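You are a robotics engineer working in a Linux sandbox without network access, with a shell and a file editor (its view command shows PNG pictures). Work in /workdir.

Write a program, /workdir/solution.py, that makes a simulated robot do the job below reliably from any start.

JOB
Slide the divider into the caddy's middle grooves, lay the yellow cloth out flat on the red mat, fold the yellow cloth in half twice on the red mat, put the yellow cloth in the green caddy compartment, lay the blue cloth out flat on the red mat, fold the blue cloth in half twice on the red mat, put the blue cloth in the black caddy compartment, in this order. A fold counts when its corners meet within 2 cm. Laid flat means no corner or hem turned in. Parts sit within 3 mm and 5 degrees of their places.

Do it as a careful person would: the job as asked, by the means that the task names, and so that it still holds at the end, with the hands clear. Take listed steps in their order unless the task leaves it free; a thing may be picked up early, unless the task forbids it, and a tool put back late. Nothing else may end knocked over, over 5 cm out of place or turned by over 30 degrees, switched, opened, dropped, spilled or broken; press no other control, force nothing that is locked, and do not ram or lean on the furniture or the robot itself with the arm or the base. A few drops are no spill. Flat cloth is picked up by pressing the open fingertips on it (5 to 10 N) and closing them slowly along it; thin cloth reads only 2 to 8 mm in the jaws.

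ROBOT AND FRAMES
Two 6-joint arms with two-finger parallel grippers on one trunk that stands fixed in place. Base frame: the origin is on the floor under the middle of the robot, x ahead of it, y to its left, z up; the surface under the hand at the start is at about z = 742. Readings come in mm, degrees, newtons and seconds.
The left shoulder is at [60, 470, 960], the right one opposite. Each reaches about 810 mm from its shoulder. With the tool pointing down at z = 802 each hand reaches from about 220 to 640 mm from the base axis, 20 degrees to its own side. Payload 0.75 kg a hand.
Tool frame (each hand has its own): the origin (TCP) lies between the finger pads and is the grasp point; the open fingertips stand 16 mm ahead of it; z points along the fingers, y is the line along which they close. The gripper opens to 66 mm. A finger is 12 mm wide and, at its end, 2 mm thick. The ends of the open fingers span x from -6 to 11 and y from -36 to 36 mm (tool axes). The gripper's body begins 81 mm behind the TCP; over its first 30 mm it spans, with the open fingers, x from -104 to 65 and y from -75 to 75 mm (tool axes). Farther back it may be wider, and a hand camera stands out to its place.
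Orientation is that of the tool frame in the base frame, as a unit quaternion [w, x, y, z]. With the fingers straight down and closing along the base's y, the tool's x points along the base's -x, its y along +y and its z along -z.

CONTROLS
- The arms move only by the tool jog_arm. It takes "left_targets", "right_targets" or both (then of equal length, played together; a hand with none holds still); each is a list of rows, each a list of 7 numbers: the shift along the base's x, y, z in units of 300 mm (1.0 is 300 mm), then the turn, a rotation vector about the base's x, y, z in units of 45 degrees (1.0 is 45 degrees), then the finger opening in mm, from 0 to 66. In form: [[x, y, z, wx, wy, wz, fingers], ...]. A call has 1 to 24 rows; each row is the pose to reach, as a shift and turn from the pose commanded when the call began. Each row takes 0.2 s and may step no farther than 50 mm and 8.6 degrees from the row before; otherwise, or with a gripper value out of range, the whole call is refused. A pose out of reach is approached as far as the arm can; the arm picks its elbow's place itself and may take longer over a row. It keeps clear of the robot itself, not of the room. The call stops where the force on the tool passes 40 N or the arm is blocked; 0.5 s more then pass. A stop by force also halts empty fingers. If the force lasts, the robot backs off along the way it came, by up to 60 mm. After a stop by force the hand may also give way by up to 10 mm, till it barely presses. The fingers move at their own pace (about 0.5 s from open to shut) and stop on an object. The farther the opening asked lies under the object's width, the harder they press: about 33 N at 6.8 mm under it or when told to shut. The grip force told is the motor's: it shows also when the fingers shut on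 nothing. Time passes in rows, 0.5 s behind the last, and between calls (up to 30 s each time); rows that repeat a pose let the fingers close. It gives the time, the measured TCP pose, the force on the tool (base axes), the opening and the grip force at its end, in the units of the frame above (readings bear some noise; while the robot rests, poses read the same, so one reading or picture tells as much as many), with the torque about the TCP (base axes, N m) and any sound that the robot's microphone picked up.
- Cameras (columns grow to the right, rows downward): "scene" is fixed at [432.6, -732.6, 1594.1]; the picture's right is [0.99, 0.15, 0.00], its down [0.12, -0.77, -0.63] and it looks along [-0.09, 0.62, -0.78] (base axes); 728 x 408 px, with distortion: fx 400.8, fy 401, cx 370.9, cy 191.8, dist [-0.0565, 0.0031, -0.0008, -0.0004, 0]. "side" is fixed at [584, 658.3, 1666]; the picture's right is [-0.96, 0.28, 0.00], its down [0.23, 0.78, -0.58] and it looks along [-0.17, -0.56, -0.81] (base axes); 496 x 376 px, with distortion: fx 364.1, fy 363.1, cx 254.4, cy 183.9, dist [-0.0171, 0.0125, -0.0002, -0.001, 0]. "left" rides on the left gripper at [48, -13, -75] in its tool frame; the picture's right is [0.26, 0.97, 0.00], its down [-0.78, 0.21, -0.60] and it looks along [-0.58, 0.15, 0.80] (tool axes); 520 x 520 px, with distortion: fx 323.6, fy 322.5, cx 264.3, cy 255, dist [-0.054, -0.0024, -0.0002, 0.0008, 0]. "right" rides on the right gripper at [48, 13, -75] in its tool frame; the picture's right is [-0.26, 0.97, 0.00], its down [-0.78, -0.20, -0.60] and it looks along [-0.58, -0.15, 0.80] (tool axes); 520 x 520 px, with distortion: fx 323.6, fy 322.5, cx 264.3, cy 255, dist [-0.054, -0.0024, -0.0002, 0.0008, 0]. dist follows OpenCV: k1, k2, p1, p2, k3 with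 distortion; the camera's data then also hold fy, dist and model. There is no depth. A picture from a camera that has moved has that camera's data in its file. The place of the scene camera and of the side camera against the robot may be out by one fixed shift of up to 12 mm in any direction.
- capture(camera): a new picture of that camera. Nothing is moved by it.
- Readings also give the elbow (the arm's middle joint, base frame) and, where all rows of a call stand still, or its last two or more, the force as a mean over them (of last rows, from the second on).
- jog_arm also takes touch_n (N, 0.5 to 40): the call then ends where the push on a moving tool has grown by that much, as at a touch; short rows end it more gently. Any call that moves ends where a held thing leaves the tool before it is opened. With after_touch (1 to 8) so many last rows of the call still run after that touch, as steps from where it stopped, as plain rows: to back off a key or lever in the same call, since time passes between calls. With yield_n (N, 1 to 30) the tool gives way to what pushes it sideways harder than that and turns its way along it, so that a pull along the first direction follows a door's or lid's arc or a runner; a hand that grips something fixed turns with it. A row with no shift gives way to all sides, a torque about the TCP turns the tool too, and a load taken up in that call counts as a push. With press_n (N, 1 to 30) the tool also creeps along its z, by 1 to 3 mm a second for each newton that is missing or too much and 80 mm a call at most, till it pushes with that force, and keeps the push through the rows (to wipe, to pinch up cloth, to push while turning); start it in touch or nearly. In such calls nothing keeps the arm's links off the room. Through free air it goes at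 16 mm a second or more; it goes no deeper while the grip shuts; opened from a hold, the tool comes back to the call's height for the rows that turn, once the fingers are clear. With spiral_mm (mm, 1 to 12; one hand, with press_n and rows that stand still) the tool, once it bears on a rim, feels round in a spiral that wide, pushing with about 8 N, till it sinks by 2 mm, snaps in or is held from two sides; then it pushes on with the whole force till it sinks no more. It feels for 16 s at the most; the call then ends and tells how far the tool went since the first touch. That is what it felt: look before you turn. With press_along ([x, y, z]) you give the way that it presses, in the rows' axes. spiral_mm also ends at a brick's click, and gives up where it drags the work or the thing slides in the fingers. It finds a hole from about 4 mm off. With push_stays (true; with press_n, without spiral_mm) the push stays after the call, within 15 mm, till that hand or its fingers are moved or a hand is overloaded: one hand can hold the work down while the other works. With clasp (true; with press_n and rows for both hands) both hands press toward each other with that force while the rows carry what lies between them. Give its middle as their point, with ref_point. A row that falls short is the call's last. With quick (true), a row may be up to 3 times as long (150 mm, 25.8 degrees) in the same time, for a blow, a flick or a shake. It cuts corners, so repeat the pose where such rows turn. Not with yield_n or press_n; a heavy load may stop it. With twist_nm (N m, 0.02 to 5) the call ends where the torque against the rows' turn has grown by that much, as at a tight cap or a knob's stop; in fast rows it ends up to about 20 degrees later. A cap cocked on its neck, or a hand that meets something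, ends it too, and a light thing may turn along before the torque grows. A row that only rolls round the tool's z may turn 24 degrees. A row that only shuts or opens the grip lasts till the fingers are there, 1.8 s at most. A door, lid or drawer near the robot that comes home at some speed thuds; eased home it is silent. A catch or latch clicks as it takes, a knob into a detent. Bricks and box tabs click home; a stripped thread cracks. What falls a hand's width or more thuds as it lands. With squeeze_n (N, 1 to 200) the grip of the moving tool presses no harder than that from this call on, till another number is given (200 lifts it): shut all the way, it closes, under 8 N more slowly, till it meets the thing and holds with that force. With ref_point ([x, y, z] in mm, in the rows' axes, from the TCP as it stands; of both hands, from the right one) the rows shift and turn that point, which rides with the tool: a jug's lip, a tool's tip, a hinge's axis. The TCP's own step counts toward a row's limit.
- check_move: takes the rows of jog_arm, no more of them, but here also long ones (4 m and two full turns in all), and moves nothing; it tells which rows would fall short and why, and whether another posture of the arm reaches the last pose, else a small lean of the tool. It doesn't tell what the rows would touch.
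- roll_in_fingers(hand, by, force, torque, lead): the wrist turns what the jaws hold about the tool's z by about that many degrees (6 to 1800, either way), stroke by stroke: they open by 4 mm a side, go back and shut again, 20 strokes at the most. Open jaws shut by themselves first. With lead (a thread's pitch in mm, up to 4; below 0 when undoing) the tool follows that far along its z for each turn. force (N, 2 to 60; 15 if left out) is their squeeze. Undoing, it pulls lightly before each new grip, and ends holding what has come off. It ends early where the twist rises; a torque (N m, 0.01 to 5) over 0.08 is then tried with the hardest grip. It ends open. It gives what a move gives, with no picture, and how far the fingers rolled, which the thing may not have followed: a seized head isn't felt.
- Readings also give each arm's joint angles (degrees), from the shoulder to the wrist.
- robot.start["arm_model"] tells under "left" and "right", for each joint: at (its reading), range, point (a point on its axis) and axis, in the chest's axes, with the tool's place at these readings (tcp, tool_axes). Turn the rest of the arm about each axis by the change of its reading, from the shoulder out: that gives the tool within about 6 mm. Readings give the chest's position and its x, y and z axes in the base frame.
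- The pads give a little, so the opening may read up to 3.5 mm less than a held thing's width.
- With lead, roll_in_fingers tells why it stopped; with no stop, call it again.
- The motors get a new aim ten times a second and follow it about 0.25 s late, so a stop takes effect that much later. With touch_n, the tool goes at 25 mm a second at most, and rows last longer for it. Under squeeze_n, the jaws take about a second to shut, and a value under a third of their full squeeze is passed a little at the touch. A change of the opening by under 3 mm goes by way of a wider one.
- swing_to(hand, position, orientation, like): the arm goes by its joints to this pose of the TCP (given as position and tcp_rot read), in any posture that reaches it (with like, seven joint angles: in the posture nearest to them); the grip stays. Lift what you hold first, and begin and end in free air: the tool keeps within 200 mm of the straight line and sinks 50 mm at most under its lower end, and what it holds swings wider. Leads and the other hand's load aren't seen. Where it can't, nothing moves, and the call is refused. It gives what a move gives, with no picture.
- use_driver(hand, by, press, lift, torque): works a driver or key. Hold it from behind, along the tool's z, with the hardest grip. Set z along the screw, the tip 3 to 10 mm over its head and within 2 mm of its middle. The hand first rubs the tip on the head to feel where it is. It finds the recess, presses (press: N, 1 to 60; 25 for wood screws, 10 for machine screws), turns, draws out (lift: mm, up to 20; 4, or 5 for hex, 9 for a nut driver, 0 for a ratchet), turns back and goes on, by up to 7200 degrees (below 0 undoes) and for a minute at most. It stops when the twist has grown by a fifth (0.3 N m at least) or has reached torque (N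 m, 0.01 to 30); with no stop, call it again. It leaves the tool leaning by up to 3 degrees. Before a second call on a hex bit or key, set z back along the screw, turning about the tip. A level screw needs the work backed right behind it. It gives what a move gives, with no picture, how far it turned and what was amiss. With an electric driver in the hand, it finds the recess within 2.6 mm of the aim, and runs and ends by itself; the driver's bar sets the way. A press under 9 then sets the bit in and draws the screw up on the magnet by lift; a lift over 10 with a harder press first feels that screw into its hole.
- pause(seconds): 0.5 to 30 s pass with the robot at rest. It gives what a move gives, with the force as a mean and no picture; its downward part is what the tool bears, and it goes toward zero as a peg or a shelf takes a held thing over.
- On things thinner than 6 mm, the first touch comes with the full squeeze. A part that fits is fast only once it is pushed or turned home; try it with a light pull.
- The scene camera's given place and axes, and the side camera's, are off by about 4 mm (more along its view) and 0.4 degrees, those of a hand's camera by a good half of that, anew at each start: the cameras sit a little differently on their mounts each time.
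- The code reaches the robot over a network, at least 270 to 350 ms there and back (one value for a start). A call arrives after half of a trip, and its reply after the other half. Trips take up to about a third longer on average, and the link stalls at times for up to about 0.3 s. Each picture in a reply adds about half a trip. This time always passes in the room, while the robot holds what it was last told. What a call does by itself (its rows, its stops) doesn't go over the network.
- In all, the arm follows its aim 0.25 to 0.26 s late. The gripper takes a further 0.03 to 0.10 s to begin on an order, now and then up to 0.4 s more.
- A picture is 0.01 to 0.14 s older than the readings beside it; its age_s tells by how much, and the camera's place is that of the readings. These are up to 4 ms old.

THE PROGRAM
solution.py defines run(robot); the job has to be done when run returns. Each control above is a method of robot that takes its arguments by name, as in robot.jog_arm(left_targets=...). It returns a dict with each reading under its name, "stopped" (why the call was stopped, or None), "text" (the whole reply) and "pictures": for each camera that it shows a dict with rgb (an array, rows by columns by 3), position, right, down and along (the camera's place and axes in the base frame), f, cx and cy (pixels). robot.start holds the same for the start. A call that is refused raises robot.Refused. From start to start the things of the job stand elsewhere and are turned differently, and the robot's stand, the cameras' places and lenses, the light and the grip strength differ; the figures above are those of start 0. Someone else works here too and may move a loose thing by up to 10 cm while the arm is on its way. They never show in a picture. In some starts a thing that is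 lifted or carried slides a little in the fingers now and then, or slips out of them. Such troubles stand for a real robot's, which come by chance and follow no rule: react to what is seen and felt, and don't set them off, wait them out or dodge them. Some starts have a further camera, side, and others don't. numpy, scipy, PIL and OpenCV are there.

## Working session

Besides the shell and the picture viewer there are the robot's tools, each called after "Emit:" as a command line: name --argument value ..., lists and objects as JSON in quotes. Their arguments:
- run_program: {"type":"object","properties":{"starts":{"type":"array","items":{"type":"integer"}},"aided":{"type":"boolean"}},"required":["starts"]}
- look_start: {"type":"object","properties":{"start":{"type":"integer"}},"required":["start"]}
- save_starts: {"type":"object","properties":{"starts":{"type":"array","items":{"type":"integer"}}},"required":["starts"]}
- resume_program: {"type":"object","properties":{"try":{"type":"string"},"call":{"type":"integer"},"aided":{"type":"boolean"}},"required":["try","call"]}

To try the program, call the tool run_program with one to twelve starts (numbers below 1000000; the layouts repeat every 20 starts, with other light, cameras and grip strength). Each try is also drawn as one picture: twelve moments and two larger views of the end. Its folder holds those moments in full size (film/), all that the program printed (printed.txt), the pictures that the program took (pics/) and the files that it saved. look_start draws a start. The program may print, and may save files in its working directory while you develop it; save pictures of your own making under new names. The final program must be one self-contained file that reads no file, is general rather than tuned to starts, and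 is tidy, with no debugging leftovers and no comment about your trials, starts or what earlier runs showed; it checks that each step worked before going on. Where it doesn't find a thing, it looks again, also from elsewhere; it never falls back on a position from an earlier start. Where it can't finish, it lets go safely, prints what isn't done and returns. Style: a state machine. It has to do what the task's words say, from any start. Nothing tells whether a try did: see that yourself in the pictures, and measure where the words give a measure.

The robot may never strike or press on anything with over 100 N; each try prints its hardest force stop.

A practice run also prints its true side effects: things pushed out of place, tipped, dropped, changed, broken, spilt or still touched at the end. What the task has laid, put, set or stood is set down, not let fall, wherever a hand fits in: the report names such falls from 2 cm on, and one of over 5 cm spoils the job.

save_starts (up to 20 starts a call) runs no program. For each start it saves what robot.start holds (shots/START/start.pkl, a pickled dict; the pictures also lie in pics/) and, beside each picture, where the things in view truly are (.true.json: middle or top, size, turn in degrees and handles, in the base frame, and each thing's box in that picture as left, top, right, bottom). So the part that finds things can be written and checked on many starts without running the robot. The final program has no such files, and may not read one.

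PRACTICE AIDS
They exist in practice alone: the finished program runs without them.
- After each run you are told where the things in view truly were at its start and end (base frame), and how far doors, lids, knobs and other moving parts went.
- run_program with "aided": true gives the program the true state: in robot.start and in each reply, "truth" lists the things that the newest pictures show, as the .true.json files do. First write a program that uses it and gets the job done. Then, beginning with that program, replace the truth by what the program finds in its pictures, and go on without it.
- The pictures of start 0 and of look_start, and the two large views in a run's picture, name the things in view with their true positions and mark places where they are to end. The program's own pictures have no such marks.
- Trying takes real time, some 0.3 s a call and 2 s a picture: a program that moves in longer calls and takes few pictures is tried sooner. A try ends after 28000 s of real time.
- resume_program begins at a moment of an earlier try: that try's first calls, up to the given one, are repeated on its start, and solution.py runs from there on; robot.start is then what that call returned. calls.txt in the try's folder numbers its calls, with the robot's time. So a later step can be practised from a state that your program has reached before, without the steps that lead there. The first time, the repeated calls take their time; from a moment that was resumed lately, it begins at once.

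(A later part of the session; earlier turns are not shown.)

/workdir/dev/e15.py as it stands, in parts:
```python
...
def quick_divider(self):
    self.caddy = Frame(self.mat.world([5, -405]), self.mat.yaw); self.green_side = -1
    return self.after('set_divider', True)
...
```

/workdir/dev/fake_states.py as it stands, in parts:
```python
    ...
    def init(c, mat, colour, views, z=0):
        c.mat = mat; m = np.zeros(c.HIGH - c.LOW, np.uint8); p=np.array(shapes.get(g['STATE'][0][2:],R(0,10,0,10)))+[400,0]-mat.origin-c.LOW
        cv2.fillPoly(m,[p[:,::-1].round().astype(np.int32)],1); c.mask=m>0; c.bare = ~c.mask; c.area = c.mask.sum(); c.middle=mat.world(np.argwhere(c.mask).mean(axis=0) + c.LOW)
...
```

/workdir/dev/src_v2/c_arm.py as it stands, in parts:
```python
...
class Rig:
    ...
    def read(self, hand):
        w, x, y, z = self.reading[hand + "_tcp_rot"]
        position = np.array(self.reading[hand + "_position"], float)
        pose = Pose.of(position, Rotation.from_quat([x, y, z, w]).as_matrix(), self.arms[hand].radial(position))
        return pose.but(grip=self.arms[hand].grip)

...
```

```bash
cd /workdir; cat src/c_arm.py src/d1_cloth_sight.py
```

```text
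# ---------------------------------------------------------------- arms

FINGER_PARTS = np.array([[(x, y, z) for z, xs, ys in part for x in xs for y in ys] for part in (
    ((17, (-8, 9), (-1.5, 4)), (-50, (-18, 24), (-1, 30))), ((-32, (-15, 21), (8, 60)), (-62, (-20, 26), (0, 60))))])


class Pose:
    """A hand's place, its heading about the vertical, the lean of its fingers and their opening."""

    def __init__(self, position, yaw, lean=(0.0, 0.0), grip=None):
        self.position = np.array(position, float)
        self.yaw = float(yaw)
        self.lean = np.array(lean, float)
        self.grip = grip

    @classmethod
    def of(cls, position, matrix, near_yaw):
        fingers = matrix[:, 2]
        lean = unit(fingers[:2]) * math.degrees(math.acos(np.clip(-fingers[2], -1, 1)))
        upright = turn([-lean[1], lean[0], 0]) @ matrix
        return cls(position, near_yaw + wrap(heading(-upright[:2, 0]) - near_yaw), lean)

    @property
    def matrix(self):
        return tool(self.yaw, length(self.lean), heading(self.lean))

    @property
    def tip(self):
        return self.position + self.matrix @ FINGERTIP

    def but(self, position=None, yaw=None, lean=None, grip=None, by=(0, 0, 0)):
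        return Pose((self.position if position is None else position) + np.asarray(by, float),
                    self.yaw if yaw is None else yaw, self.lean if lean is None else lean,
                    self.grip if grip is None else grip)

    def with_tip_at(self, tip):
        return self.but(by=np.asarray(tip, float) - self.tip)

    def blend(self, other, share):
        return Pose(self.position + share * (other.position - self.position),
                    self.yaw + share * (other.yaw - self.yaw), self.lean + share * (other.lean - self.lean),
                    self.grip + share * (other.grip - self.grip))


class Arm:
    """One arm's geometry, and a model of how far its readings lie from the truth.

    The model holds six joint offsets, a shift of the base and the hand camera's seat. It is learnt
    from the edges of the mat in the hand camera's pictures.
    """

    SPAN = 588.0
    PRIOR = np.r_[1.0, 0.5, 0.6, 2.5, 1.6, 2.2, 10.0, 10.0, 2.0, 2.6, 1.5, 2.6, 0.2, 0.2, 0.1]
    BALLS = np.array([[0, 50, -98, 33], [0, -50, -98, 33], [-80, 0, -85, 33], [-40, 0, -110, 25], [45, 0, -88, 27],
                      [0, 0, -105, 40], [0, 0, -150, 42], [0, 25, -50, 25], [0, -25, -50, 25], [0, 0, -5, 30]])
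    SLACK = np.diag([0.4, 0.4, 0.4, 0.05, 0.05, 0.05]) ** 2

    def __init__(self, hand, start):
        model = start["arm_model"][hand]
        points = np.array(model["point"], float)
        self.hand = hand
        self.shoulder = points[1] + start["chest position"]
        self.upper = length(points[3] - points[1])
        self.fore = length(points[5] - points[3])
        self.wrist_to_tcp = length(np.array(model["tcp"]) - points[5])
        self.grip = OPEN
        self.information = np.diag(self.PRIOR ** -2.0)
        self.evidence = np.zeros(len(self.PRIOR))
        self.errors = np.zeros(len(self.PRIOR))

    def radial(self, position):
        return heading(np.asarray(position)[:2] - self.shoulder[:2])

    def within_turn(self, position, yaw):
        """The heading nearest to this one that the wrist reaches there without going round."""
        radial = self.radial(position)
        return float(np.clip(yaw, radial - 165, radial + 165))

    def elbow_for(self, wrists):
        """Where the elbow stands, upward, for wrists at these places."""
        way = wrists - self.shoulder
        flat = np.linalg.norm(way[..., :2], axis=-1, keepdims=True)
        span = np.clip(np.linalg.norm(way, axis=-1, keepdims=True), 50, self.upper + self.fore - 1)
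        rise = (np.arctan2(way[..., 2:], flat)
                + np.arccos((self.upper ** 2 + span ** 2 - self.fore ** 2) / (2 * self.upper * span)))
        return self.shoulder + self.upper * (np.cos(rise) * way * [1, 1, 0] / flat + np.sin(rise) * UP)

    def bulk(self, pose):
        """Middles and radii of balls that fill the gripper and the forearm."""
        matrix = pose.matrix
        wrist = pose.position - self.wrist_to_tcp * matrix[:, 2]
        forearm = np.linspace(wrist, self.elbow_for(wrist), 7)
        return np.vstack([pose.position + self.BALLS[:, :3] @ matrix.T, forearm]), np.r_[self.BALLS[:, 3], [48] * 7]

    def joint_axes(self, pose):
        fingers = pose.matrix[:, 2]
        wrist = pose.position - self.wrist_to_tcp * fingers
        elbow = self.elbow_for(wrist)
        across = unit(np.cross(UP, wrist - self.shoulder))
        forearm = unit(wrist - elbow)
        return [(UP, self.shoulder), (across, self.shoulder), (across, elbow),
                (forearm, wrist), (unit(np.cross(forearm, fingers)), wrist), (fingers, wrist)]

    def least_lean(self, read, way, most):
        """How much farther a pose has to lean that way for the arm to reach it, or None."""
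        extra = np.arange(0, most, 1.0)
        leans = np.radians(read.lean + extra[:, None] * way)
        sizes = np.linalg.norm(leans, axis=1, keepdims=True) + 1e-9
        fingers = np.c_[leans / sizes * np.sin(sizes), -np.cos(sizes)]
        wrists = read.tip - (self.wrist_to_tcp + FINGERTIP[2]) * fingers
        elbows = self.elbow_for(wrists)
        forearms = (wrists - elbows) / self.fore
        across = np.cross(UP, unit(read.tip - self.shoulder))
        fits = ((np.linalg.norm(wrists - self.shoulder, axis=1) < self.SPAN)
                & (elbows[:, 2] > self.shoulder[2] + 0.22 * self.upper)
                & (np.cross(forearms, fingers) @ across > 0.17) & ((forearms * fingers).sum(axis=1) > -0.5))
        return float(extra[fits.argmax()]) if fits.any() else None

    def within_reach(self, read):
        out = toward(self.radial(read.tip))
        extra = self.least_lean(read, out, 95)
        return read.but(lean=read.lean + extra * out).with_tip_at(read.tip) if extra else read

    def leaning(self, tip, yaw, level=False, least=0.0, grip=None):
        """The most upright pose with the fingertips there, or None; if level, both are at one height."""
        out = toward(self.radial(tip))
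        way = toward(yaw) * np.sign(toward(yaw) @ out + 1e-9) if level else out
        pose = Pose(tip, yaw, least * way, grip).with_tip_at(tip)
        extra = self.least_lean(self.read_of(pose), way, 38 - least if level else 95)
        return None if extra is None else pose.but(lean=(least + extra + min(extra, 2)) * way).with_tip_at(tip)

    def aiming(self, target, yaw, tilt, distance):
        """A pose whose camera has a point clear of the fingers, on a line of sight so far off the vertical."""
        pose = Pose(target, yaw, (tilt - 13) * toward(yaw), OPEN)
        sight = at(math.sin(math.radians(tilt)) * toward(yaw), -math.cos(math.radians(tilt)))
        return pose.but(by=-distance * sight - pose.matrix @ [48, 0, -75])

    def error_terms(self, pose, camera=None):
        """How each of the model's numbers shifts and turns the tool, or else its camera, about the TCP."""
        terms = np.zeros((6, len(self.PRIOR)))
        for k, (axis, point) in enumerate(self.joint_axes(pose)):
            terms[:, k] = np.r_[np.radians(np.cross(axis, pose.position - point)), axis]
        terms[:3, 6:9] = np.eye(3)
        if camera is not None:
            terms[:3, 9:12] = pose.matrix
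            for k, axis in enumerate(pose.matrix.T):
                terms[:, 12 + k] = np.r_[np.radians(np.cross(axis, pose.position - camera)), axis]
        return terms

    def _moved(self, pose, sign):
        error = sign * self.error_terms(pose) @ self.errors
        return Pose.of(pose.position + error[:3], turn(error[3:]) @ pose.matrix, pose.yaw).but(grip=pose.grip)

    def true_of(self, read):
        return self._moved(read, 1)

    def read_of(self, true):
        return self._moved(true, -1)

    def learn(self, view, read, mat):
        fit = fit_to_mat(view, mat, read.position, 20.0, 6.0)
        if fit is None:
            return False
        terms = self.error_terms(read, view.position)
        noise = 0.2 * fit[1] + self.SLACK
        surprise = fit[0] - terms @ self.errors
        spread = noise + terms @ np.linalg.solve(self.information, terms.T)
        if surprise @ np.linalg.solve(spread, surprise) > 60:
            return False
        self.information += terms.T @ np.linalg.solve(noise, terms)
        self.evidence += terms.T @ np.linalg.solve(noise, fit[0])
        self.errors = np.linalg.solve(self.information, self.evidence)
        return True

    def place_camera(self, view, read):
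        error = self.error_terms(read, view.position) @ self.errors
        view.correct(error[:3], turn(error[3:]), read.position)


class Rig:
    """The robot: moves given as true poses, and pictures with true camera poses."""

    def __init__(self, robot):
        self.robot = robot
        self.reading = robot.start
        self.arms = {hand: Arm(hand, robot.start) for hand in HANDS}
        self.fixed = {name: None for name in ("scene", "side") if name in robot.start["pictures"]}
        self.casts = {}

    def read(self, hand):
        w, x, y, z = self.reading[hand + "_tcp_rot"]
        position = np.array(self.reading[hand + "_position"], float)
        pose = Pose.of(position, Rotation.from_quat([x, y, z, w]).as_matrix(), self.arms[hand].radial(position))
        return pose.but(grip=self.arms[hand].grip)

    def pose(self, hand):
        return self.arms[hand].true_of(self.read(hand))

    def opening(self, hand):
        return float(self.reading[hand + "_opening"])

    def clearance(self, poses):
        """The gap between the two grippers and forearms; a hand with no pose given stays as it is."""
        (left, left_radii), (right, right_radii) = (self.arms[hand].bulk(poses.get(hand) or self.pose(hand))
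                                                    for hand in HANDS)
        return float((np.linalg.norm(left[:, None] - right, axis=2) - left_radii[:, None] - right_radii).min())

    def park(self, hand):
        """Take a hand up and out to its own side."""
        now = self.pose(hand)
        parked = Pose([350, SIDE[hand] * 400, 1050], -SIDE[hand] * 45)
        return self.move({hand: [now.but(by=UP * max(0, 900 - now.position[2])), parked]})

    def untangle(self, hand):
        """Swing an arm whose wrist has flipped over back to its usual posture."""
        joints = self.reading[hand + "_joint angles"]
        if abs(joints[4]) < 100 and joints[5] > -5:
            return
        self.move({hand: self.pose(hand).but(by=80 * UP)})
        x, y, z, w = Rotation.from_matrix(tool(-SIDE[hand] * 45)).as_quat()
        self.reading = self.robot.swing_to(hand=hand, position=[380.0, SIDE[hand] * 300, 1020.0],
                                           orientation=[w, x, y, z], like=[28, 0, 0, 100, 0, 80, -17])

    def picture(self, camera):
        view = View(self.robot.capture(camera=camera)["pictures"][camera], self.casts.get(camera))
        self.casts[camera] = view.cast
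        return view

    def look(self, camera, learn_from=None):
        view = self.picture(camera)
        if camera in HANDS:
            if learn_from is not None:
                self.arms[camera].learn(view, self.read(camera), learn_from)
            self.arms[camera].place_camera(view, self.read(camera))
            pose = self.pose(camera)
            for part in FINGER_PARTS + [0, self.opening(camera) / 2, 0]:
                for side in (1, -1):
                    view.blank_out(pose.position + part * [1, side, 1] @ pose.matrix.T)
        elif self.fixed[camera] is not None:
            view.correct(self.fixed[camera][:3], turn(self.fixed[camera][3:]), view.position)
        return view

    def calibrate(self, mat):
        """Learn from the mat's edges where the hands and all the cameras truly are."""
        for x, y, z, yaw, lean in ((-150, 170, 900, -35, 0), (-40, 200, 880, -70, 24), (170, 210, 900, -135, 0),
                                   (50, 220, 960, -105, 0), (-110, 200, 1064, -62, 0)):
            self.move({hand: self.arms[hand].leaning(at(mat.world([x, y * side]), z), yaw * side, least=lean, grip=OPEN)
                       for hand, side in SIDE.items()})
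            for hand in HANDS:
                self.look(hand, mat)
        for camera in self.fixed:
            view = self.picture(camera)
            fit = fit_to_mat(view, mat, view.position, 12.0, 0.5)
            self.fixed[camera] = fit and fit[0]

    def jog(self, rows, **options):
        """Play rows of poses as they are to be read, as shifts from the present readings."""
        targets = {}
        for hand, poses in rows.items():
            now = self.read(hand)
            targets[hand + "_targets"] = [
                [*map(float, (pose.position - now.position) / 300),
                 *map(float, turn_vector(pose.matrix @ now.matrix.T) / 45), float(np.clip(pose.grip, 0, OPEN))]
                for pose in poses]
            self.arms[hand].grip = poses[-1].grip
        self.reading = self.robot.jog_arm(**targets, **options)
        return self.reading["stopped"]

    def rows_along(self, ways, step):
        """Rows that take the hands together through their true poses, leaning where the reach asks for it."""
        rows = [{hand: self.read(hand) for hand in ways}]
        for k in range(max(map(len, ways.values()))):
            goals = {}
            for hand, way in ways.items():
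                goal = self.arms[hand].read_of(way[min(k, len(way) - 1)])
                radial = self.arms[hand].radial(goal.position)
                goals[hand] = goal.but(yaw=radial + wrap(goal.yaw - radial),
                                       grip=rows[-1][hand].grip if goal.grip is None else goal.grip)
            for row in steps_between(rows[-1], goals, step, 7.0):
                row = {hand: self.arms[hand].within_reach(pose) for hand, pose in row.items()}
                rows += steps_between(rows[-1], row, 48.0, 8.0)
        return rows[1:]

    def move(self, ways, step=44.0, rest=0, **options):
        """Take the hands through their true poses. Gives why they stopped short, or None."""
        rows = self.rows_along({hand: way if isinstance(way, list) else [way] for hand, way in ways.items()}, step)
        gap = min(self.clearance({hand: self.arms[hand].true_of(pose) for hand, pose in row.items()}) for row in rows)
        idle = [hand for hand in HANDS if hand not in ways and self.arms[hand].grip > 0]
        if idle and gap < min(40, self.clearance({}) - 3):
            self.park(idle[0])
        elif gap < min(-12, self.clearance({}) - 3):
            return "the other arm is in the way"
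        rows += rows[-1:] * rest
        for _ in range(len(rows) // 20 + 4):
            now = {hand: self.read(hand) for hand in ways}
            now = {hand: pose.but(yaw=rows[0][hand].yaw + wrap(pose.yaw - rows[0][hand].yaw))
                   for hand, pose in now.items()}
            rows = steps_between(now, rows[0], 49.0, 8.2) + rows[1:]
            stopped = self.jog({hand: [row[hand] for row in rows[:24]] for hand in ways}, **options)
            cut = re.search(r"in row (\d+).*left the tool|out of reach.*?row (\d+)", self.reading["text"])
            if stopped and "left the tool" not in stopped:
                return stopped
            if cut and stopped and any(rows[0][hand].grip == rows[-1][hand].grip == 0 and not self.holds(hand)
                                       for hand in ways):
                return stopped
            rows = rows[int(cut.group(1) or cut.group(2)) if cut else 24:]
            if not rows:
                return None
        return "out of reach"

    def holds(self, hand):
        return self.arms[hand].grip == 0 and self.opening(hand) > 0.6 and self.squeeze(hand) > 1.0

    def squeeze(self, hand):
        return float(self.reading[hand + "_gripper_force"])


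def steps_between(starts, goals, step, twist):
    """Even steps of the hands from one set of poses to another."""
    count = max(1, *(math.ceil(max(length(goals[hand].position - start.position) / step,
                                   math.hypot(goals[hand].yaw - start.yaw, length(goals[hand].lean - start.lean)) / twist))
                     for hand, start in starts.items()))
    return [{hand: start.blend(goals[hand], k / count) for hand, start in starts.items()} for k in range(1, count + 1)]


# ---------------------------------------------------------------- the cloth as seen from above

class Chart:
    """Where a cloth lies, from several views, on a grid of millimetres in the mat's frame."""

    LOW = np.array([-270, -222])
    HIGH = np.array([330, 520])

    def __init__(self, mat, colour, views, z=MAT_Z + 1.5):
        self.mat = mat
        local = np.stack(np.meshgrid(*map(np.arange, self.LOW, self.HIGH), indexing="ij"), axis=-1)
        points = np.concatenate([mat.world(local), np.full((*local.shape[:2], 1), z)], axis=-1)
        on_mat = (np.abs(local) < MAT_HALF - 2).all(axis=-1)
        cloth_votes, bare_votes = np.zeros((2, *on_mat.shape))
        for view in views:
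            seen = view.colours_at(points)
            cloth = self.cloth_in(seen, colour)
            other = seen.is_blue() if colour == "yellow" else seen.is_yellow()
            bare = ~cloth & (seen.is_mat() | other | (seen.is_table() & ~on_mat))
            weight = view.sharpness_at(points)
            cloth_votes += weight * cloth
            bare_votes += weight * bare
        self.bare = bare_votes * 1.5 > cloth_votes
        self.mask = ndimage.binary_fill_holes(largest_part(morph(cloth_votes > bare_votes * 1.5, cv2.MORPH_OPEN, 2)))
        self.area = int(self.mask.sum())
        self.middle = mat.world(np.argwhere(self.mask).mean(axis=0) + self.LOW) if self.area else None

    @staticmethod
    def cloth_in(seen, colour):
        if colour == "yellow":
            core = morph(seen.is_yellow(), cv2.MORPH_OPEN, 2)
            return morph(core, cv2.MORPH_DILATE, 4) & (seen.blue < -0.55) & (seen.bright > 25)
        core = morph(morph(seen.is_blue(), cv2.MORPH_OPEN, 2), cv2.MORPH_CLOSE, 11) & ~seen.is_mat()
        rim = morph(core, cv2.MORPH_DILATE, 4) & morph(seen.is_mat(), cv2.MORPH_DILATE, 6)
        return core | (rim & (seen.red < 0.28) & (seen.bright > 50))

    def cells(self, xy):
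        return np.moveaxis(self.mat.local(xy) - self.LOW, -1, 0)

    def covers(self, xy):
        return ndimage.map_coordinates(self.mask, self.cells(np.atleast_2d(xy)), order=0)

    def is_bare(self, xy):
        return ndimage.map_coordinates(self.bare, self.cells(np.atleast_2d(xy)), order=0)

    def has_left(self, earlier):
        """Whether the cloth has gone from where an earlier chart showed it."""
        return (morph(earlier.mask, cv2.MORPH_ERODE, 15) & self.bare).sum() > 1200

    def outline(self):
        """Points a millimetre apart, anticlockwise, and whether bare ground is seen next to each."""
        contour = max(cv2.findContours(self.mask.astype(np.uint8), cv2.RETR_EXTERNAL, cv2.CHAIN_APPROX_NONE)[0], key=len)
        points = self.mat.world(contour[:, 0, ::-1] + self.LOW)
        if cv2.contourArea(points.astype(np.float32), oriented=True) < 0:
            points = points[::-1]
        points = ndimage.gaussian_filter1d(points, 1.5, axis=0, mode="wrap")
        points = np.vstack([points, points[:1]])
        run = np.r_[0, np.cumsum(np.linalg.norm(np.diff(points, axis=0), axis=1))]
        points = np.column_stack([np.interp(np.arange(run[-1]), run, points[:, k]) for k in (0, 1)])
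        along = np.roll(points, -3, axis=0) - np.roll(points, 3, axis=0)
        outward = along[:, ::-1] * [1, -1] / np.linalg.norm(along, axis=1, keepdims=True)
        return points + 0.5 * outward, self.is_bare(points + 6 * outward)

    def corners(self):
        points, free = self.outline()
        ahead, behind = np.roll(points, -22, axis=0) - points, points - np.roll(points, 22, axis=0)
        bend = wrap(np.degrees(np.arctan2(ahead[:, 1], ahead[:, 0]) - np.arctan2(behind[:, 1], behind[:, 0])))
        peaks = np.nonzero((bend > 35) & (bend == ndimage.maximum_filter1d(bend, 45, mode="wrap")))[0]
        return [Corner(np.roll(points, -k, axis=0), np.roll(free, -k)) for k in peaks]


def fit_line(points):
    middle = points.mean(axis=0)
    way = np.linalg.svd(points - middle, full_matrices=False)[2][0]
    way = way * np.sign(way @ (points[-1] - points[0]))
    return middle, way, float(np.std((points - middle) @ left_of(way)))


def meeting(point, way, other_point, other_way):
    return point + way * ((other_point - point) @ left_of(other_way)) / (way @ left_of(other_way) + 1e-9)


class Corner:
    """A point of the outline with the two edges that leave it; the cloth lies to the left of the first."""

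    def __init__(self, points, free):
        sides = points, np.roll(points[::-1], 1, axis=0)
        lines = [fit_line(side[5:38]) for side in sides]
        self.edges = [line[1] for line in lines]
        self.angle = (heading(self.edges[1]) - heading(self.edges[0])) % 360
        crossing = meeting(*lines[0][:2], *lines[1][:2])
        self.bluntness = length(crossing - points[0]) + lines[0][2] + lines[1][2]
        self.tip = crossing if length(crossing - points[0]) < 7 else points[0]
        self.inward = toward(heading(self.edges[0]) + self.angle / 2)
        self.free = float(np.r_[free[:38], free[-38:]].mean())
        self.runs = [self.straight_run(side) for side in sides]

    @staticmethod
    def straight_run(side):
        """The farthest point to which the outline keeps near a straight line."""
        end = 30
        for k in range(35, min(len(side) // 2, 420), 5):
            if np.abs((side[:k] - side[0]) @ left_of(unit(side[k] - side[0]))).max() > 4 + 0.025 * k:
                break
            end = k
        return side[end]

    @property
    def doubt(self):
        """Near zero for a true corner of the cloth that lies flat."""
        return abs(self.angle - 90) / 20 + self.bluntness / 4 + 4 * (1 - self.free)


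class Quad:
    """The four-sided figure nearest to a cloth's outline; side k runs anticlockwise from corner k."""

    def __init__(self, chart):
        points, free = chart.outline()
        box = cv2.boxPoints(cv2.minAreaRect(points.astype(np.float32))).astype(float)
        if cv2.contourArea(box.astype(np.float32), oriented=True) < 0:
            box = box[::-1]
        lines = [self.side_near(points, start, end) for start, end in zip(box, np.roll(box, -1, axis=0))]
        corners = np.array([meeting(*lines[k - 1], *lines[k]) for k in range(4)])
        self.corners = np.roll(corners, -int(np.argmin(corners[:, 0] + np.roll(corners[:, 0], -1))), axis=0)
        self.edges = np.roll(self.corners, -1, axis=0) - self.corners
        self.sides = np.linalg.norm(self.edges, axis=1)
        self.middles = self.corners + self.edges / 2
        self.missing = np.linalg.norm(points - self.corners[:, None], axis=2).min(axis=1)
        depths = [(points - corner) @ left_of(unit(edge)) for corner, edge in zip(self.corners, self.edges)]
        self.ragged = float(np.abs(np.min(depths, axis=0)).max())
        self.free = float(free.mean())

    @staticmethod
    def side_near(points, start, end):
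        way = unit(end - start)
        share, depth = (points - start) @ way / length(end - start), (points - start) @ left_of(way)
        near = (np.abs(share - 0.5) < 0.42) & (depth < 0.4 * depth.max())
        return fit_line(points[near])[:2] if near.sum() > 10 else (start, way)


class Folded:
    """A folded cloth's four tips, numbered like a Quad's corners, and the middles of its edges."""

    def __init__(self, chart):
        points, free = chart.outline()
        (x, y), self.size, angle = cv2.minAreaRect(points.astype(np.float32))
        ways = [toward(wrap(angle, 90) + 135 + 90 * k) for k in range(4)]
        places = [int(np.argmax(points @ way)) for way in ways]
        self.tips = points[places]
        self.sides = np.linalg.norm(np.roll(self.tips, -1, axis=0) - self.tips, axis=1)
        self.middles, self.inwards, self.bulges = [], [], []
        for start, end in zip(places, np.roll(places, -1)):
            edge = np.roll(points, -start, axis=0)[:(end - start) % len(points) + 1]
            along = unit(edge[-1] - edge[0])
            self.middles.append(edge[np.argmin(np.abs((edge - (edge[0] + edge[-1]) / 2) @ along))])
            self.inwards.append(left_of(along))
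            self.bulges.append(float(np.abs((edge - edge[0]) @ left_of(along)).max()))
        self.free = float(free.mean())
```

```bash
cd /workdir; cat dev/fake.py dev/fake_states.py; cat src/a_geometry.py
```

```text
"""A kinematic stand-in that only checks the calls' form."""
import pickle, sys, os, numpy as np
from scipy.spatial.transform import Rotation as Rt
class Refused(Exception): pass
class Fake:
    Refused = Refused
    def __init__(s, i):
        import json, glob
        s.start = pickle.load(open(f'/workdir/shots/{i}/start.pkl', 'rb'))
        s.start['truth'] = json.load(open(f'/workdir/shots/{i}/pics/000_scene.true.json'))['things']
        s.r = {k: v for k, v in s.start.items() if k not in ('pictures', 'arm_model')}
    def capture(s, camera): return dict(pictures={camera: dict(s.start['pictures'][camera])}, stopped=None)
    def jog_arm(s, **kw):
        r = dict(s.r); ns = set()
        for h in ('left', 'right'):
            if h + '_targets' not in kw: continue
            T = np.array(kw[h + '_targets']); ns.add(len(T)); assert 1 <= len(T) <= 24
            P = np.vstack([np.zeros(3), T[:, :3] * 300]); R = Rt.from_rotvec(np.vstack([np.zeros(3), T[:, 3:6] * 45]), degrees=True)
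            assert np.linalg.norm(np.diff(P, axis=0), axis=1).max() <= 50, 'step'
            assert np.degrees((R[1:] * R[:-1].inv()).magnitude()).max() <= 8.6, np.degrees((R[1:] * R[:-1].inv()).magnitude())
            r[h + '_position'] = list(np.array(r[h + '_position']) + P[-1]); w, x, y, z = r[h + '_tcp_rot']
            x, y, z, w = (R[-1] * Rt.from_quat([x, y, z, w])).as_quat(); r[h + '_tcp_rot'] = [w, x, y, z]; r[h + '_opening'] = max(T[-1, 6], 1.3)
        assert len(ns) == 1
        r['clock'] += 0.85 + 0.2 * ns.pop(); s.r = r; r['text'] = ''
        for h in ('left', 'right'): r[h + '_gripper_force'] = 30
        return r
if __name__ == '__main__':
    for i in map(int, sys.argv[1:]):
        d = f'/tmp/fake_start{i}'; os.makedirs(d, exist_ok=True); os.chdir(d)
        if os.path.exists('trace.txt'): os.remove('trace.txt')
        g = {'__name__': 'solution'}; exec(compile(open('/workdir/solution.py').read(), '/workdir/solution.py', 'exec'), g)
        if os.environ.get('SQUARE'):
            def init(c, mat, colour, views, z=0):
                c.mat = mat; c.mask = np.zeros(c.HIGH - c.LOW, bool); x0, x1, y0, y1 = eval(os.environ['SQUARE']); c.mask[x0 - c.LOW[0]:x1 - c.LOW[0], y0 - c.LOW[1]:y1 - c.LOW[1]] = 1; c.bare = ~c.mask; c.area = c.mask.sum()
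            g['Chart'].__init__ = init
        g['run'](Fake(i))
        print(i, open('trace.txt').read().splitlines()[-1][:150])
import sys; sys.path.insert(0,'/workdir/dev')
import fake, os
for i in map(int, sys.argv[1:]):
    d='/tmp/fake_start%d'%i; os.makedirs(d,exist_ok=True); os.chdir(d)
    if os.path.exists('trace.txt'): os.remove('trace.txt')
    g={'__name__':'solution'}; exec(compile(open('/workdir/solution.py').read(),'/workdir/solution.py','exec'),g)
    np=g['np']; cv2=g['cv2']
    R=lambda x0,x1,y0,y1:[(x0,y0),(x1,y0),(x1,y1),(x0,y1)]
    shapes={'inspect1':R(-150,-20,250,380),'take_any1':R(-150,-20,250,380),'take_tail1':[(-110,290),(-110,0),(-20,-60),(40,30)],'take_neighbour1':[(-120,-160),(90,40),(-120,240)],
      'inspect2':R(-70,200,-145,145),'smooth1':R(-70,200,-145,145),'inspect3':R(-124,140,-148,148),'inspect4':R(-100,176,-148,148),'inspect5':R(-124,172,-148,148),'fold_once1':R(-124,172,-148,148),'check_once1':R(-130,166,-40,108),'fold_twice1':R(-130,166,-40,108),'check_twice1':R(-65,83,-84,64),'stow1':R(-65,83,-84,64),'check_stowed1':R(-190,-10,-495,-305),'fetch1':R(-190,-10,-495,-305)}
    def init(c, mat, colour, views, z=0):
        c.mat = mat; m = np.zeros(c.HIGH - c.LOW, np.uint8); p=np.array(shapes.get(g['STATE'][0][2:],R(0,10,0,10)))+[400,0]-mat.origin-c.LOW
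        cv2.fillPoly(m,[p[:,::-1].round().astype(np.int32)],1); c.mask=m>0; c.bare = ~c.mask; c.area = c.mask.sum(); c.middle=mat.world(np.argwhere(c.mask).mean(axis=0) + c.LOW)
    g['Chart'].__init__=init
    def work(j): j.caddy=g['Caddy']([*j.mat.world([5,-405]),0,0,0]); j.green_side=-1; return True
    g['DividerJob'].work=work; g['ClothJob'].LIMITS['search']=1
    g['run'](fake.Fake(i)); print(); os.system('cut -c1-250 trace.txt | grep -E "%s"' % os.environ.get('G','==|Error'))
import math
import re

import cv2
import numpy as np
from scipy import ndimage, optimize
from scipy.spatial.transform import Rotation

HANDS = ("left", "right")
SIDE = {"left": 1.0, "right": -1.0}
OTHER = {"left": "right", "right": "left"}
UP = np.array([0.0, 0.0, 1.0])

TABLE_Z = 740.0
MAT_Z = 742.0
MAT_HALF = np.array([210.0, 200.0])
FINGERTIP = np.array([2.0, 0.0, 16.0])
OPEN = 66.0


# ---------------------------------------------------------------- geometry

def unit(v):
    v = np.asarray(v, float)
    return v / (np.linalg.norm(v) + 1e-12)


def length(v):
    return float(np.linalg.norm(v))


def wrap(degrees, period=360.0):
    return (degrees + period / 2) % period - period / 2


def heading(v):
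    return math.degrees(math.atan2(v[1], v[0]))


def toward(degrees):
    return np.array([math.cos(math.radians(degrees)), math.sin(math.radians(degrees))])


def left_of(v):
    return np.array([-v[1], v[0]])


def at(xy, z):
    return np.array([xy[0], xy[1], z], float)


def turn(vector):
    """Rotation matrix of a rotation vector in degrees."""
    return cv2.Rodrigues(np.radians(np.asarray(vector, float)))[0]


def turn_vector(matrix):
    return np.degrees(cv2.Rodrigues(np.ascontiguousarray(matrix))[0].ravel())


def tool(yaw=0.0, lean=0.0, lean_to=None):
    """Fingers down, the camera looking toward yaw, the fingertips leaning toward lean_to."""
    way = toward(yaw if lean_to is None else lean_to)
    return turn([lean * way[1], -lean * way[0], 0]) @ turn([0, 0, yaw]) @ np.diag([-1.0, 1.0, -1.0])


class Frame:
    """A place and a heading on the table."""

    def __init__(self, origin, yaw):
        self.origin = np.array(origin[:2], float)
        self.yaw = float(yaw)
        self.axes = np.array([toward(yaw), toward(yaw + 90)])

    def world(self, local):
        return self.origin + np.asarray(local, float) @ self.axes

    def local(self, world):
        return (np.asarray(world, float)[..., :2] - self.origin) @ self.axes.T

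    def points(self, local):
        local = np.atleast_2d(np.asarray(local, float))
        return np.c_[self.world(local[:, :2]), local[:, 2]]
```

```bash
cd /workdir; cat dev/build.sh; sed -n 1,60p src/d2_wood_sight.py; grep -n "def see_caddy" -A22 src/*.py
```

```text
#!/bin/bash
# build.sh [experiment.py ...]: concatenates src (and the hooks with an experiment) into solution.py
cd /workdir
if [ -n "$1" ]; then cat src/*.py dev/hook.py "$@" > solution.py; else cat src/*.py > solution.py; fi
python3 -m py_compile solution.py && date


# ---------------------------------------------------------------- the caddy and the divider as seen

class Block(Frame):
    """A wooden thing with an oblong top, placed by fitting its edges to pictures.

    Its x runs along its length. Rise and slope tell how far its top is off its usual height.
    """

    HALF = TOP = HUES = None
    LOW = np.array([130.0, -700.0])
    CELL, CELLS = 3.0, (210, 300)

    def __init__(self, numbers):
        super().__init__(numbers[:2], numbers[2])
        self.numbers = np.array(numbers, float)
        self.rise, self.slope = numbers[3:]

    def points(self, local):
        return super().points(local) + UP * (self.rise + local[:, :1] * math.tan(math.radians(self.slope)))

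    def edges(self, camera):
        """Pieces of the outline as a camera at that place sees it: two ends and the way outward."""
        for axis in (0, 1):
            for sign in (1, -1):
                if sign * camera[axis] < self.HALF[axis] + 4:
                    outward, along = sign * np.eye(2)[axis], np.eye(2)[1 - axis] * (self.HALF - 1.5)
                    yield at(outward * self.HALF - along, self.TOP), at(outward * self.HALF + along, self.TOP), outward

    @classmethod
    def search(cls, views):
        """The place where the shape of the top best matches the colour seen at its height."""
        cells = np.stack(np.meshgrid(*map(np.arange, cls.CELLS), indexing="ij"), axis=-1)
        points = np.concatenate([cls.LOW + cls.CELL * cells, np.full((*cls.CELLS, 1), cls.TOP)], axis=-1)
        seen = [view.colours_at(points) for view in views]
        share = sum(one.is_brown(*cls.HUES) for one in seen) / np.maximum(sum(one.bright > 0 for one in seen), 1)
        reach = np.arange(-85, 86) * cls.CELL
        offsets = np.stack(np.meshgrid(reach, reach, indexing="ij"), axis=-1)
        matches = []
        for yaw in np.arange(-90, 90, 3.0):
            depth = (cls.HALF - np.abs(Frame((0, 0), yaw).local(offsets))).min(axis=-1)
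            rim, around = (depth > -0.5) & (depth < 7), (depth < -2) & (depth > -12)
            match = cv2.filter2D(share ** 2, -1, rim / rim.sum() - 0.5 * around / around.sum())
            matches.append((match.max(), *(cls.LOW + cls.CELL * cells.reshape(-1, 2)[match.argmax()]), yaw))
        return cls([*max(matches)[1:], 0, 0])

    def marks(self, view, member, reach):
        """Points of the outline, where the picture shows them, and the way outward in the picture."""
        pieces = [(np.linspace(start, end, max(3, int(length(end - start) / 5))), unit(end - start), outward)
                  for start, end, outward in self.edges(self.local(view.position))]
        local = np.vstack([spots for spots, _, _ in pieces])
        pixels = view.project(self.points(local))
        along, aside = (view.project(self.points(np.vstack(moved))) - pixels for moved in zip(*(
            (spots + way, spots + at(outward, 0)) for spots, way, outward in pieces)))
        outward = along[:, ::-1] * [1, -1] / (np.linalg.norm(along, axis=1, keepdims=True) + 1e-9)
        outward *= np.sign((outward * aside).sum(axis=1, keepdims=True))
        steps = np.arange(-reach - 4, reach + 5)
        line = pixels[:, None] + steps[None, :, None] * outward[:, None]
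        fall = ndimage.correlate1d(view.sample(member, line), [1, 1, 1, 0, -1, -1, -1], axis=1) / 3
src/e3_divider_job.py:5:def see_caddy(rig, mat, near=None, attempt=0):
src/e3_divider_job.py-6-    """Look over the caddy's side of the table. Gives the caddy, or None, and the pictures."""
src/e3_divider_job.py-7-    middle = (near.origin if near else mat.world([0, -400])) + 50 * min(attempt, 1) * toward(120 * attempt)
src/e3_divider_job.py-8-    views = []
src/e3_divider_job.py-9-    for offset, z, yaw, lean in (((-65, 95), 1080, 0, -18), ((0, -15), 1060, 90, -15)):
src/e3_divider_job.py-10-        rig.untangle("right")
src/e3_divider_job.py-11-        rig.move({"right": Pose(at(middle + offset, z), yaw, lean * toward(yaw))})
src/e3_divider_job.py-12-        views.append(rig.look("right", mat))
src/e3_divider_job.py-13-    return Caddy.find(views, near), views
src/e3_divider_job.py-14-
src/e3_divider_job.py-15-
src/e3_divider_job.py-16-class DividerJob(Machine):
src/e3_divider_job.py-17-    FIRST = "find"
src/e3_divider_job.py-18-    LIMITS = dict(find=8, grasp=6, carry=8, insert=6, reseat=5, check=6)
src/e3_divider_job.py-19-    SEAT = Divider.TOP - Divider.HEIGHT
src/e3_divider_job.py-20-    DEPTH = 17.0
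src/e3_divider_job.py-21-
src/e3_divider_job.py-22-    def __init__(self, rig, mat):
src/e3_divider_job.py-23-        self.rig, self.mat, self.arm = rig, mat, rig.arms["right"]
src/e3_divider_job.py-24-        self.caddy = self.divider = self.green_side = None
src/e3_divider_job.py-25-        self.off_middle, self.depth, self.pitch = 0.0, self.DEPTH, 0.0
src/e3_divider_job.py-26-
src/e3_divider_job.py-27-    def survey(self, rough):
```

```bash
cd /workdir; sed -i 's/self.caddy = Frame(self.mat.world(\[5, -405\]), self.mat.yaw)/self.caddy = Caddy([*self.mat.world([5, -405]), self.mat.yaw, 0, 0])/' dev/e15.py
python3 - <<'E'
import re
s=open('/workdir/dev/fake_states.py').read()
a=s.index("    shapes={"); b=s.index("    def init(")
s=s[:a]+"""    once=R(-130,166,-40,108) if i%3 else R(-110,38,-148,148)
    if i%3: once=R(-124,172,-110,38)
    else: once=R(-110,38,-190,106)
    shapes={'inspect1':R(-150,-20,250,380),'take_any1':R(-150,-20,250,380),'take_tail1':[(220,130),(-60,0),(-90,-100),(10,-130)],'take_tail2':[(220,-130),(-60,0),(-90,100),(10,130)][::-1],'take_neighbour1':[(-120,-160),(90,40),(-120,240)],
      'inspect2':R(-70,200,-145,145),'smooth1':R(-70,200,-145,145),'inspect3':R(-124,140,-148,148),'inspect4':R(-100,176,-148,148),'inspect5':R(-124,172,-148,148),'fold_once1':R(-124,172,-148,148),'check_once1':once,'fold_twice1':once,'check_twice1':R(-65,83,-84,64),'stow1':R(-65,83,-84,64),'check_stowed1':R(-190,-10,-495,-305),'fetch1':R(-190,-10,-495,-305)}
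"""+s[b:]
open('/workdir/dev/fake_states.py','w').write(s)
E
dev/build.sh dev/e15.py; cd dev; G='==|Error|MOVE|File|two-h' python3 fake_states.py 0 1 2 2>&1 | cut -c1-200
```

```text
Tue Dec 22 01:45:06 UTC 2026
== d:find_mat1 -> set_divider t=11 real=2  
== y:inspect1 -> take_any t=16 real=3 17k [131 131 131 131] m1 r1 
== y:take_any1 -> draw_out t=29 real=3  
== y:draw_out1 -> take_tail t=51 real=4  
== y:take_tail1 -> take_neighbour t=77 real=5  (0.3, np.float64(-0.1), 400)
== y:take_neighbour1 -> inspect t=97 real=6  
== y:inspect2 -> smooth t=99 real=6 78k [291 271 291 271] m1 r1 
== y:smooth1 -> inspect t=117 real=7  
== y:inspect3 -> unroll t=120 real=7 78k [297 265 297 265] m1 r1 
== y:unroll1 -> inspect t=129 real=7  
== y:inspect4 -> pull t=132 real=8 82k [297 277 297 277] m1 r1 
== y:pull1 -> inspect t=141 real=8  
== y:inspect5 -> fold_once t=144 real=8 88k [297 297 297 297] m1 r1 
== y:fold_once1 -> check_once t=161 real=9  
== y:check_once1 -> fold_twice t=163 real=9 43.4k [290 147 289 147] b[1 1 1 1] 
== y:fold_twice1 -> check_twice t=189 real=10  
== y:check_twice1 -> stow t=193 real=10 22.2k [148 147 147 147] b[1 1 1 1] 
== y:stow1 -> check_stowed t=236 real=13  
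== y:check_stowed1 -> fetch t=240 real=14 34.6k [190 179 189 179] b[1 1 1 1] 
== y:fetch1 -> inspect t=260 real=14  
== y:inspect6 -> search t=266 real=15  
== y:search1 -> inspect t=276 real=17  
== y:inspect7 -> search t=280 real=17  
== y:inspect7 -> give_up t=280 real=17  
== d:find_mat1 -> set_divider t=11 real=2  
== y:inspect1 -> take_any t=16 real=2 17k [131 131 131 131] m1 r1 
== y:take_any1 -> draw_out t=29 real=3  
== y:draw_out1 -> take_tail t=52 real=3  
== y:take_tail1 -> take_neighbour t=76 real=4  (0.3, np.float64(-0.1), 391)
== y:take_neighbour1 -> inspect t=96 real=5  
== y:inspect2 -> smooth t=99 real=5 78k [291 271 291 271] m1 r1 
== y:smooth1 -> inspect t=117 real=6  
== y:inspect3 -> unroll t=119 real=6 78k [297 265 297 265] m1 r1 
== y:unroll1 -> inspect t=129 real=7  
== y:inspect4 -> pull t=132 real=7 82k [297 277 297 277] m1 r1 
== y:pull1 -> inspect t=141 real=7  
== y:inspect5 -> fold_once t=144 real=7 88k [297 297 297 297] m1 r1 
== y:fold_once1 -> check_once t=163 real=8  
== y:check_once1 -> fold_twice t=167 real=9 44.3k [148 295 147 295] b[1 1 1 1] 
== y:fold_twice1 -> check_twice t=188 real=9  
== y:check_twice1 -> stow t=190 real=9 22.2k [148 147 147 147] b[1 1 1 1] 
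== y:stow1 -> check_stowed t=230 real=11  
== y:check_stowed1 -> fetch t=234 real=11 34.6k [190 179 189 179] b[1 1 1 1] 
== y:fetch1 -> inspect t=255 real=12  
== y:inspect6 -> search t=262 real=12  
== y:search1 -> inspect t=272 real=13  
== y:inspect7 -> search t=276 real=14  
== y:inspect7 -> give_up t=276 real=14  
== d:find_mat1 -> set_divider t=11 real=2  
== y:inspect1 -> take_any t=16 real=2 17k [131 131 131 131] m1 r1 
== y:take_any1 -> draw_out t=29 real=3  
== y:draw_out1 -> take_tail t=51 real=3  
== y:take_tail1 -> take_neighbour t=76 real=4  (0.3, np.float64(-0.1), 387)
== y:take_neighbour1 -> inspect t=95 real=5  
== y:inspect2 -> smooth t=98 real=5 78k [291 271 291 271] m1 r1 
== y:smooth1 -> inspect t=116 real=6  
== y:inspect3 -> unroll t=118 real=6 78k [297 265 297 265] m1 r1 
== y:unroll1 -> inspect t=128 real=7  
== y:inspect4 -> pull t=131 real=7 82k [297 277 297 277] m1 r1 
== y:pull1 -> inspect t=139 real=7  
== y:inspect5 -> fold_once t=142 real=7 88k [297 297 297 297] m1 r1 
== y:fold_once1 -> check_once t=161 real=8  
== y:check_once1 -> fold_twice t=165 real=9 44.3k [148 295 147 295] b[1 1 1 1] 
two-handed lean 36
== y:fold_twice1 -> check_twice t=184
== y:check_twice1 -> stow t=186 real=10 22.2k [148 147 147 147] b[1 1 1 1] 
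== y:stow1 -> check_stowed t=226 real=11  
== y:check_stowed1 -> fetch t=231 real=11 34.6k [190 179 189 179] b[1 1 1 1] 
== y:fetch1 -> inspect t=254 real=12  
== y:inspect6 -> search t=259 real=13  
== y:search1 -> inspect t=269 real=14  
== y:inspect7 -> search t=274 real=14  
== y:inspect7 -> give_up t=274 real=14  
Not done: laying out, folding and stowing the yellow cloth; laying out, folding and stowing the blue cloth

Not done: laying out, folding and stowing the yellow cloth; laying out, folding and stowing the blue cloth

Not done: laying out, folding and stowing the yellow cloth; laying out, folding and stowing the blue cloth
```

```bash
cd /workdir; cat > solution.py <<'E'
import time
def run(robot):
    print('begin', time.strftime('%H:%M:%S'))
    robot.pause(seconds=10)
    print('end', time.strftime('%H:%M:%S'))
E
```

```text
(no output)
```

Emit:
run_program --starts '[100]' --aided true

```text
start 100: the program ran to its end; ended at 11 s after 1 calls; force stops 0; side effects: none; picture: runs/018_start100/film.png
truly, at the start (base frame, mm): divider middle [337.0, -197.0, 770.0], turned 7.0 degrees; yellow cloth middle [369.0, 370.0, 761.0]; red mat top [450.0, 50.0, 742.0], turned -90.0 degrees; green caddy compartment top [347.0, -355.0, 747.0], turned -90.0 degrees; blue cloth middle [588.0, 385.0, 757.0]; black caddy compartment top [563.0, -355.0, 747.0], turned -90.0 degrees; slotted rest middle [337.0, -197.0, 749.0], turned 7.0 degrees; wooden caddy middle [455.0, -355.0, 761.0], turned -90.0 degrees
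truly, at the end (base frame, mm): divider middle [337.0, -197.0, 770.0], turned 7.0 degrees; yellow cloth middle [369.0, 370.0, 761.0]; red mat top [450.0, 50.0, 742.0], turned -90.0 degrees; green caddy compartment top [347.0, -355.0, 747.0], turned -90.0 degrees; blue cloth middle [588.0, 385.0, 757.0]; black caddy compartment top [563.0, -355.0, 747.0], turned -90.0 degrees; slotted rest middle [337.0, -197.0, 749.0], turned 7.0 degrees; wooden caddy middle [455.0, -355.0, 761.0], turned -90.0 degrees
begin 01:47:27
end 01:47:36
```

Emit:
run_program --starts '[101]' --aided true

```text
start 101: the program ran to its end; ended at 11 s after 1 calls; force stops 0; side effects: none; picture: runs/019_start101/film.png
truly, at the start (base frame, mm): divider middle [334.0, -242.0, 770.0], turned 2.0 degrees; yellow cloth middle [319.0, 320.0, 761.0]; red mat top [400.0, 0.0, 742.0], turned -90.0 degrees; green caddy compartment top [297.0, -405.0, 747.0], turned -90.0 degrees; blue cloth middle [538.0, 335.0, 757.0]; black caddy compartment top [513.0, -405.0, 747.0], turned -90.0 degrees; slotted rest middle [334.0, -242.0, 749.0], turned 2.0 degrees; wooden caddy middle [405.0, -405.0, 761.0], turned -90.0 degrees
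truly, at the end (base frame, mm): divider middle [334.0, -242.0, 770.0], turned 2.0 degrees; yellow cloth middle [319.0, 320.0, 761.0]; red mat top [400.0, 0.0, 742.0], turned -90.0 degrees; green caddy compartment top [297.0, -405.0, 747.0], turned -90.0 degrees; blue cloth middle [538.0, 335.0, 757.0]; black caddy compartment top [513.0, -405.0, 747.0], turned -90.0 degrees; slotted rest middle [334.0, -242.0, 749.0], turned 2.0 degrees; wooden caddy middle [405.0, -405.0, 761.0], turned -90.0 degrees
begin 01:48:26
end 01:48:33
```

```bash
cd /workdir; dev/build.sh dev/e15.py
```

```text
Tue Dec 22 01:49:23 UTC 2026
```

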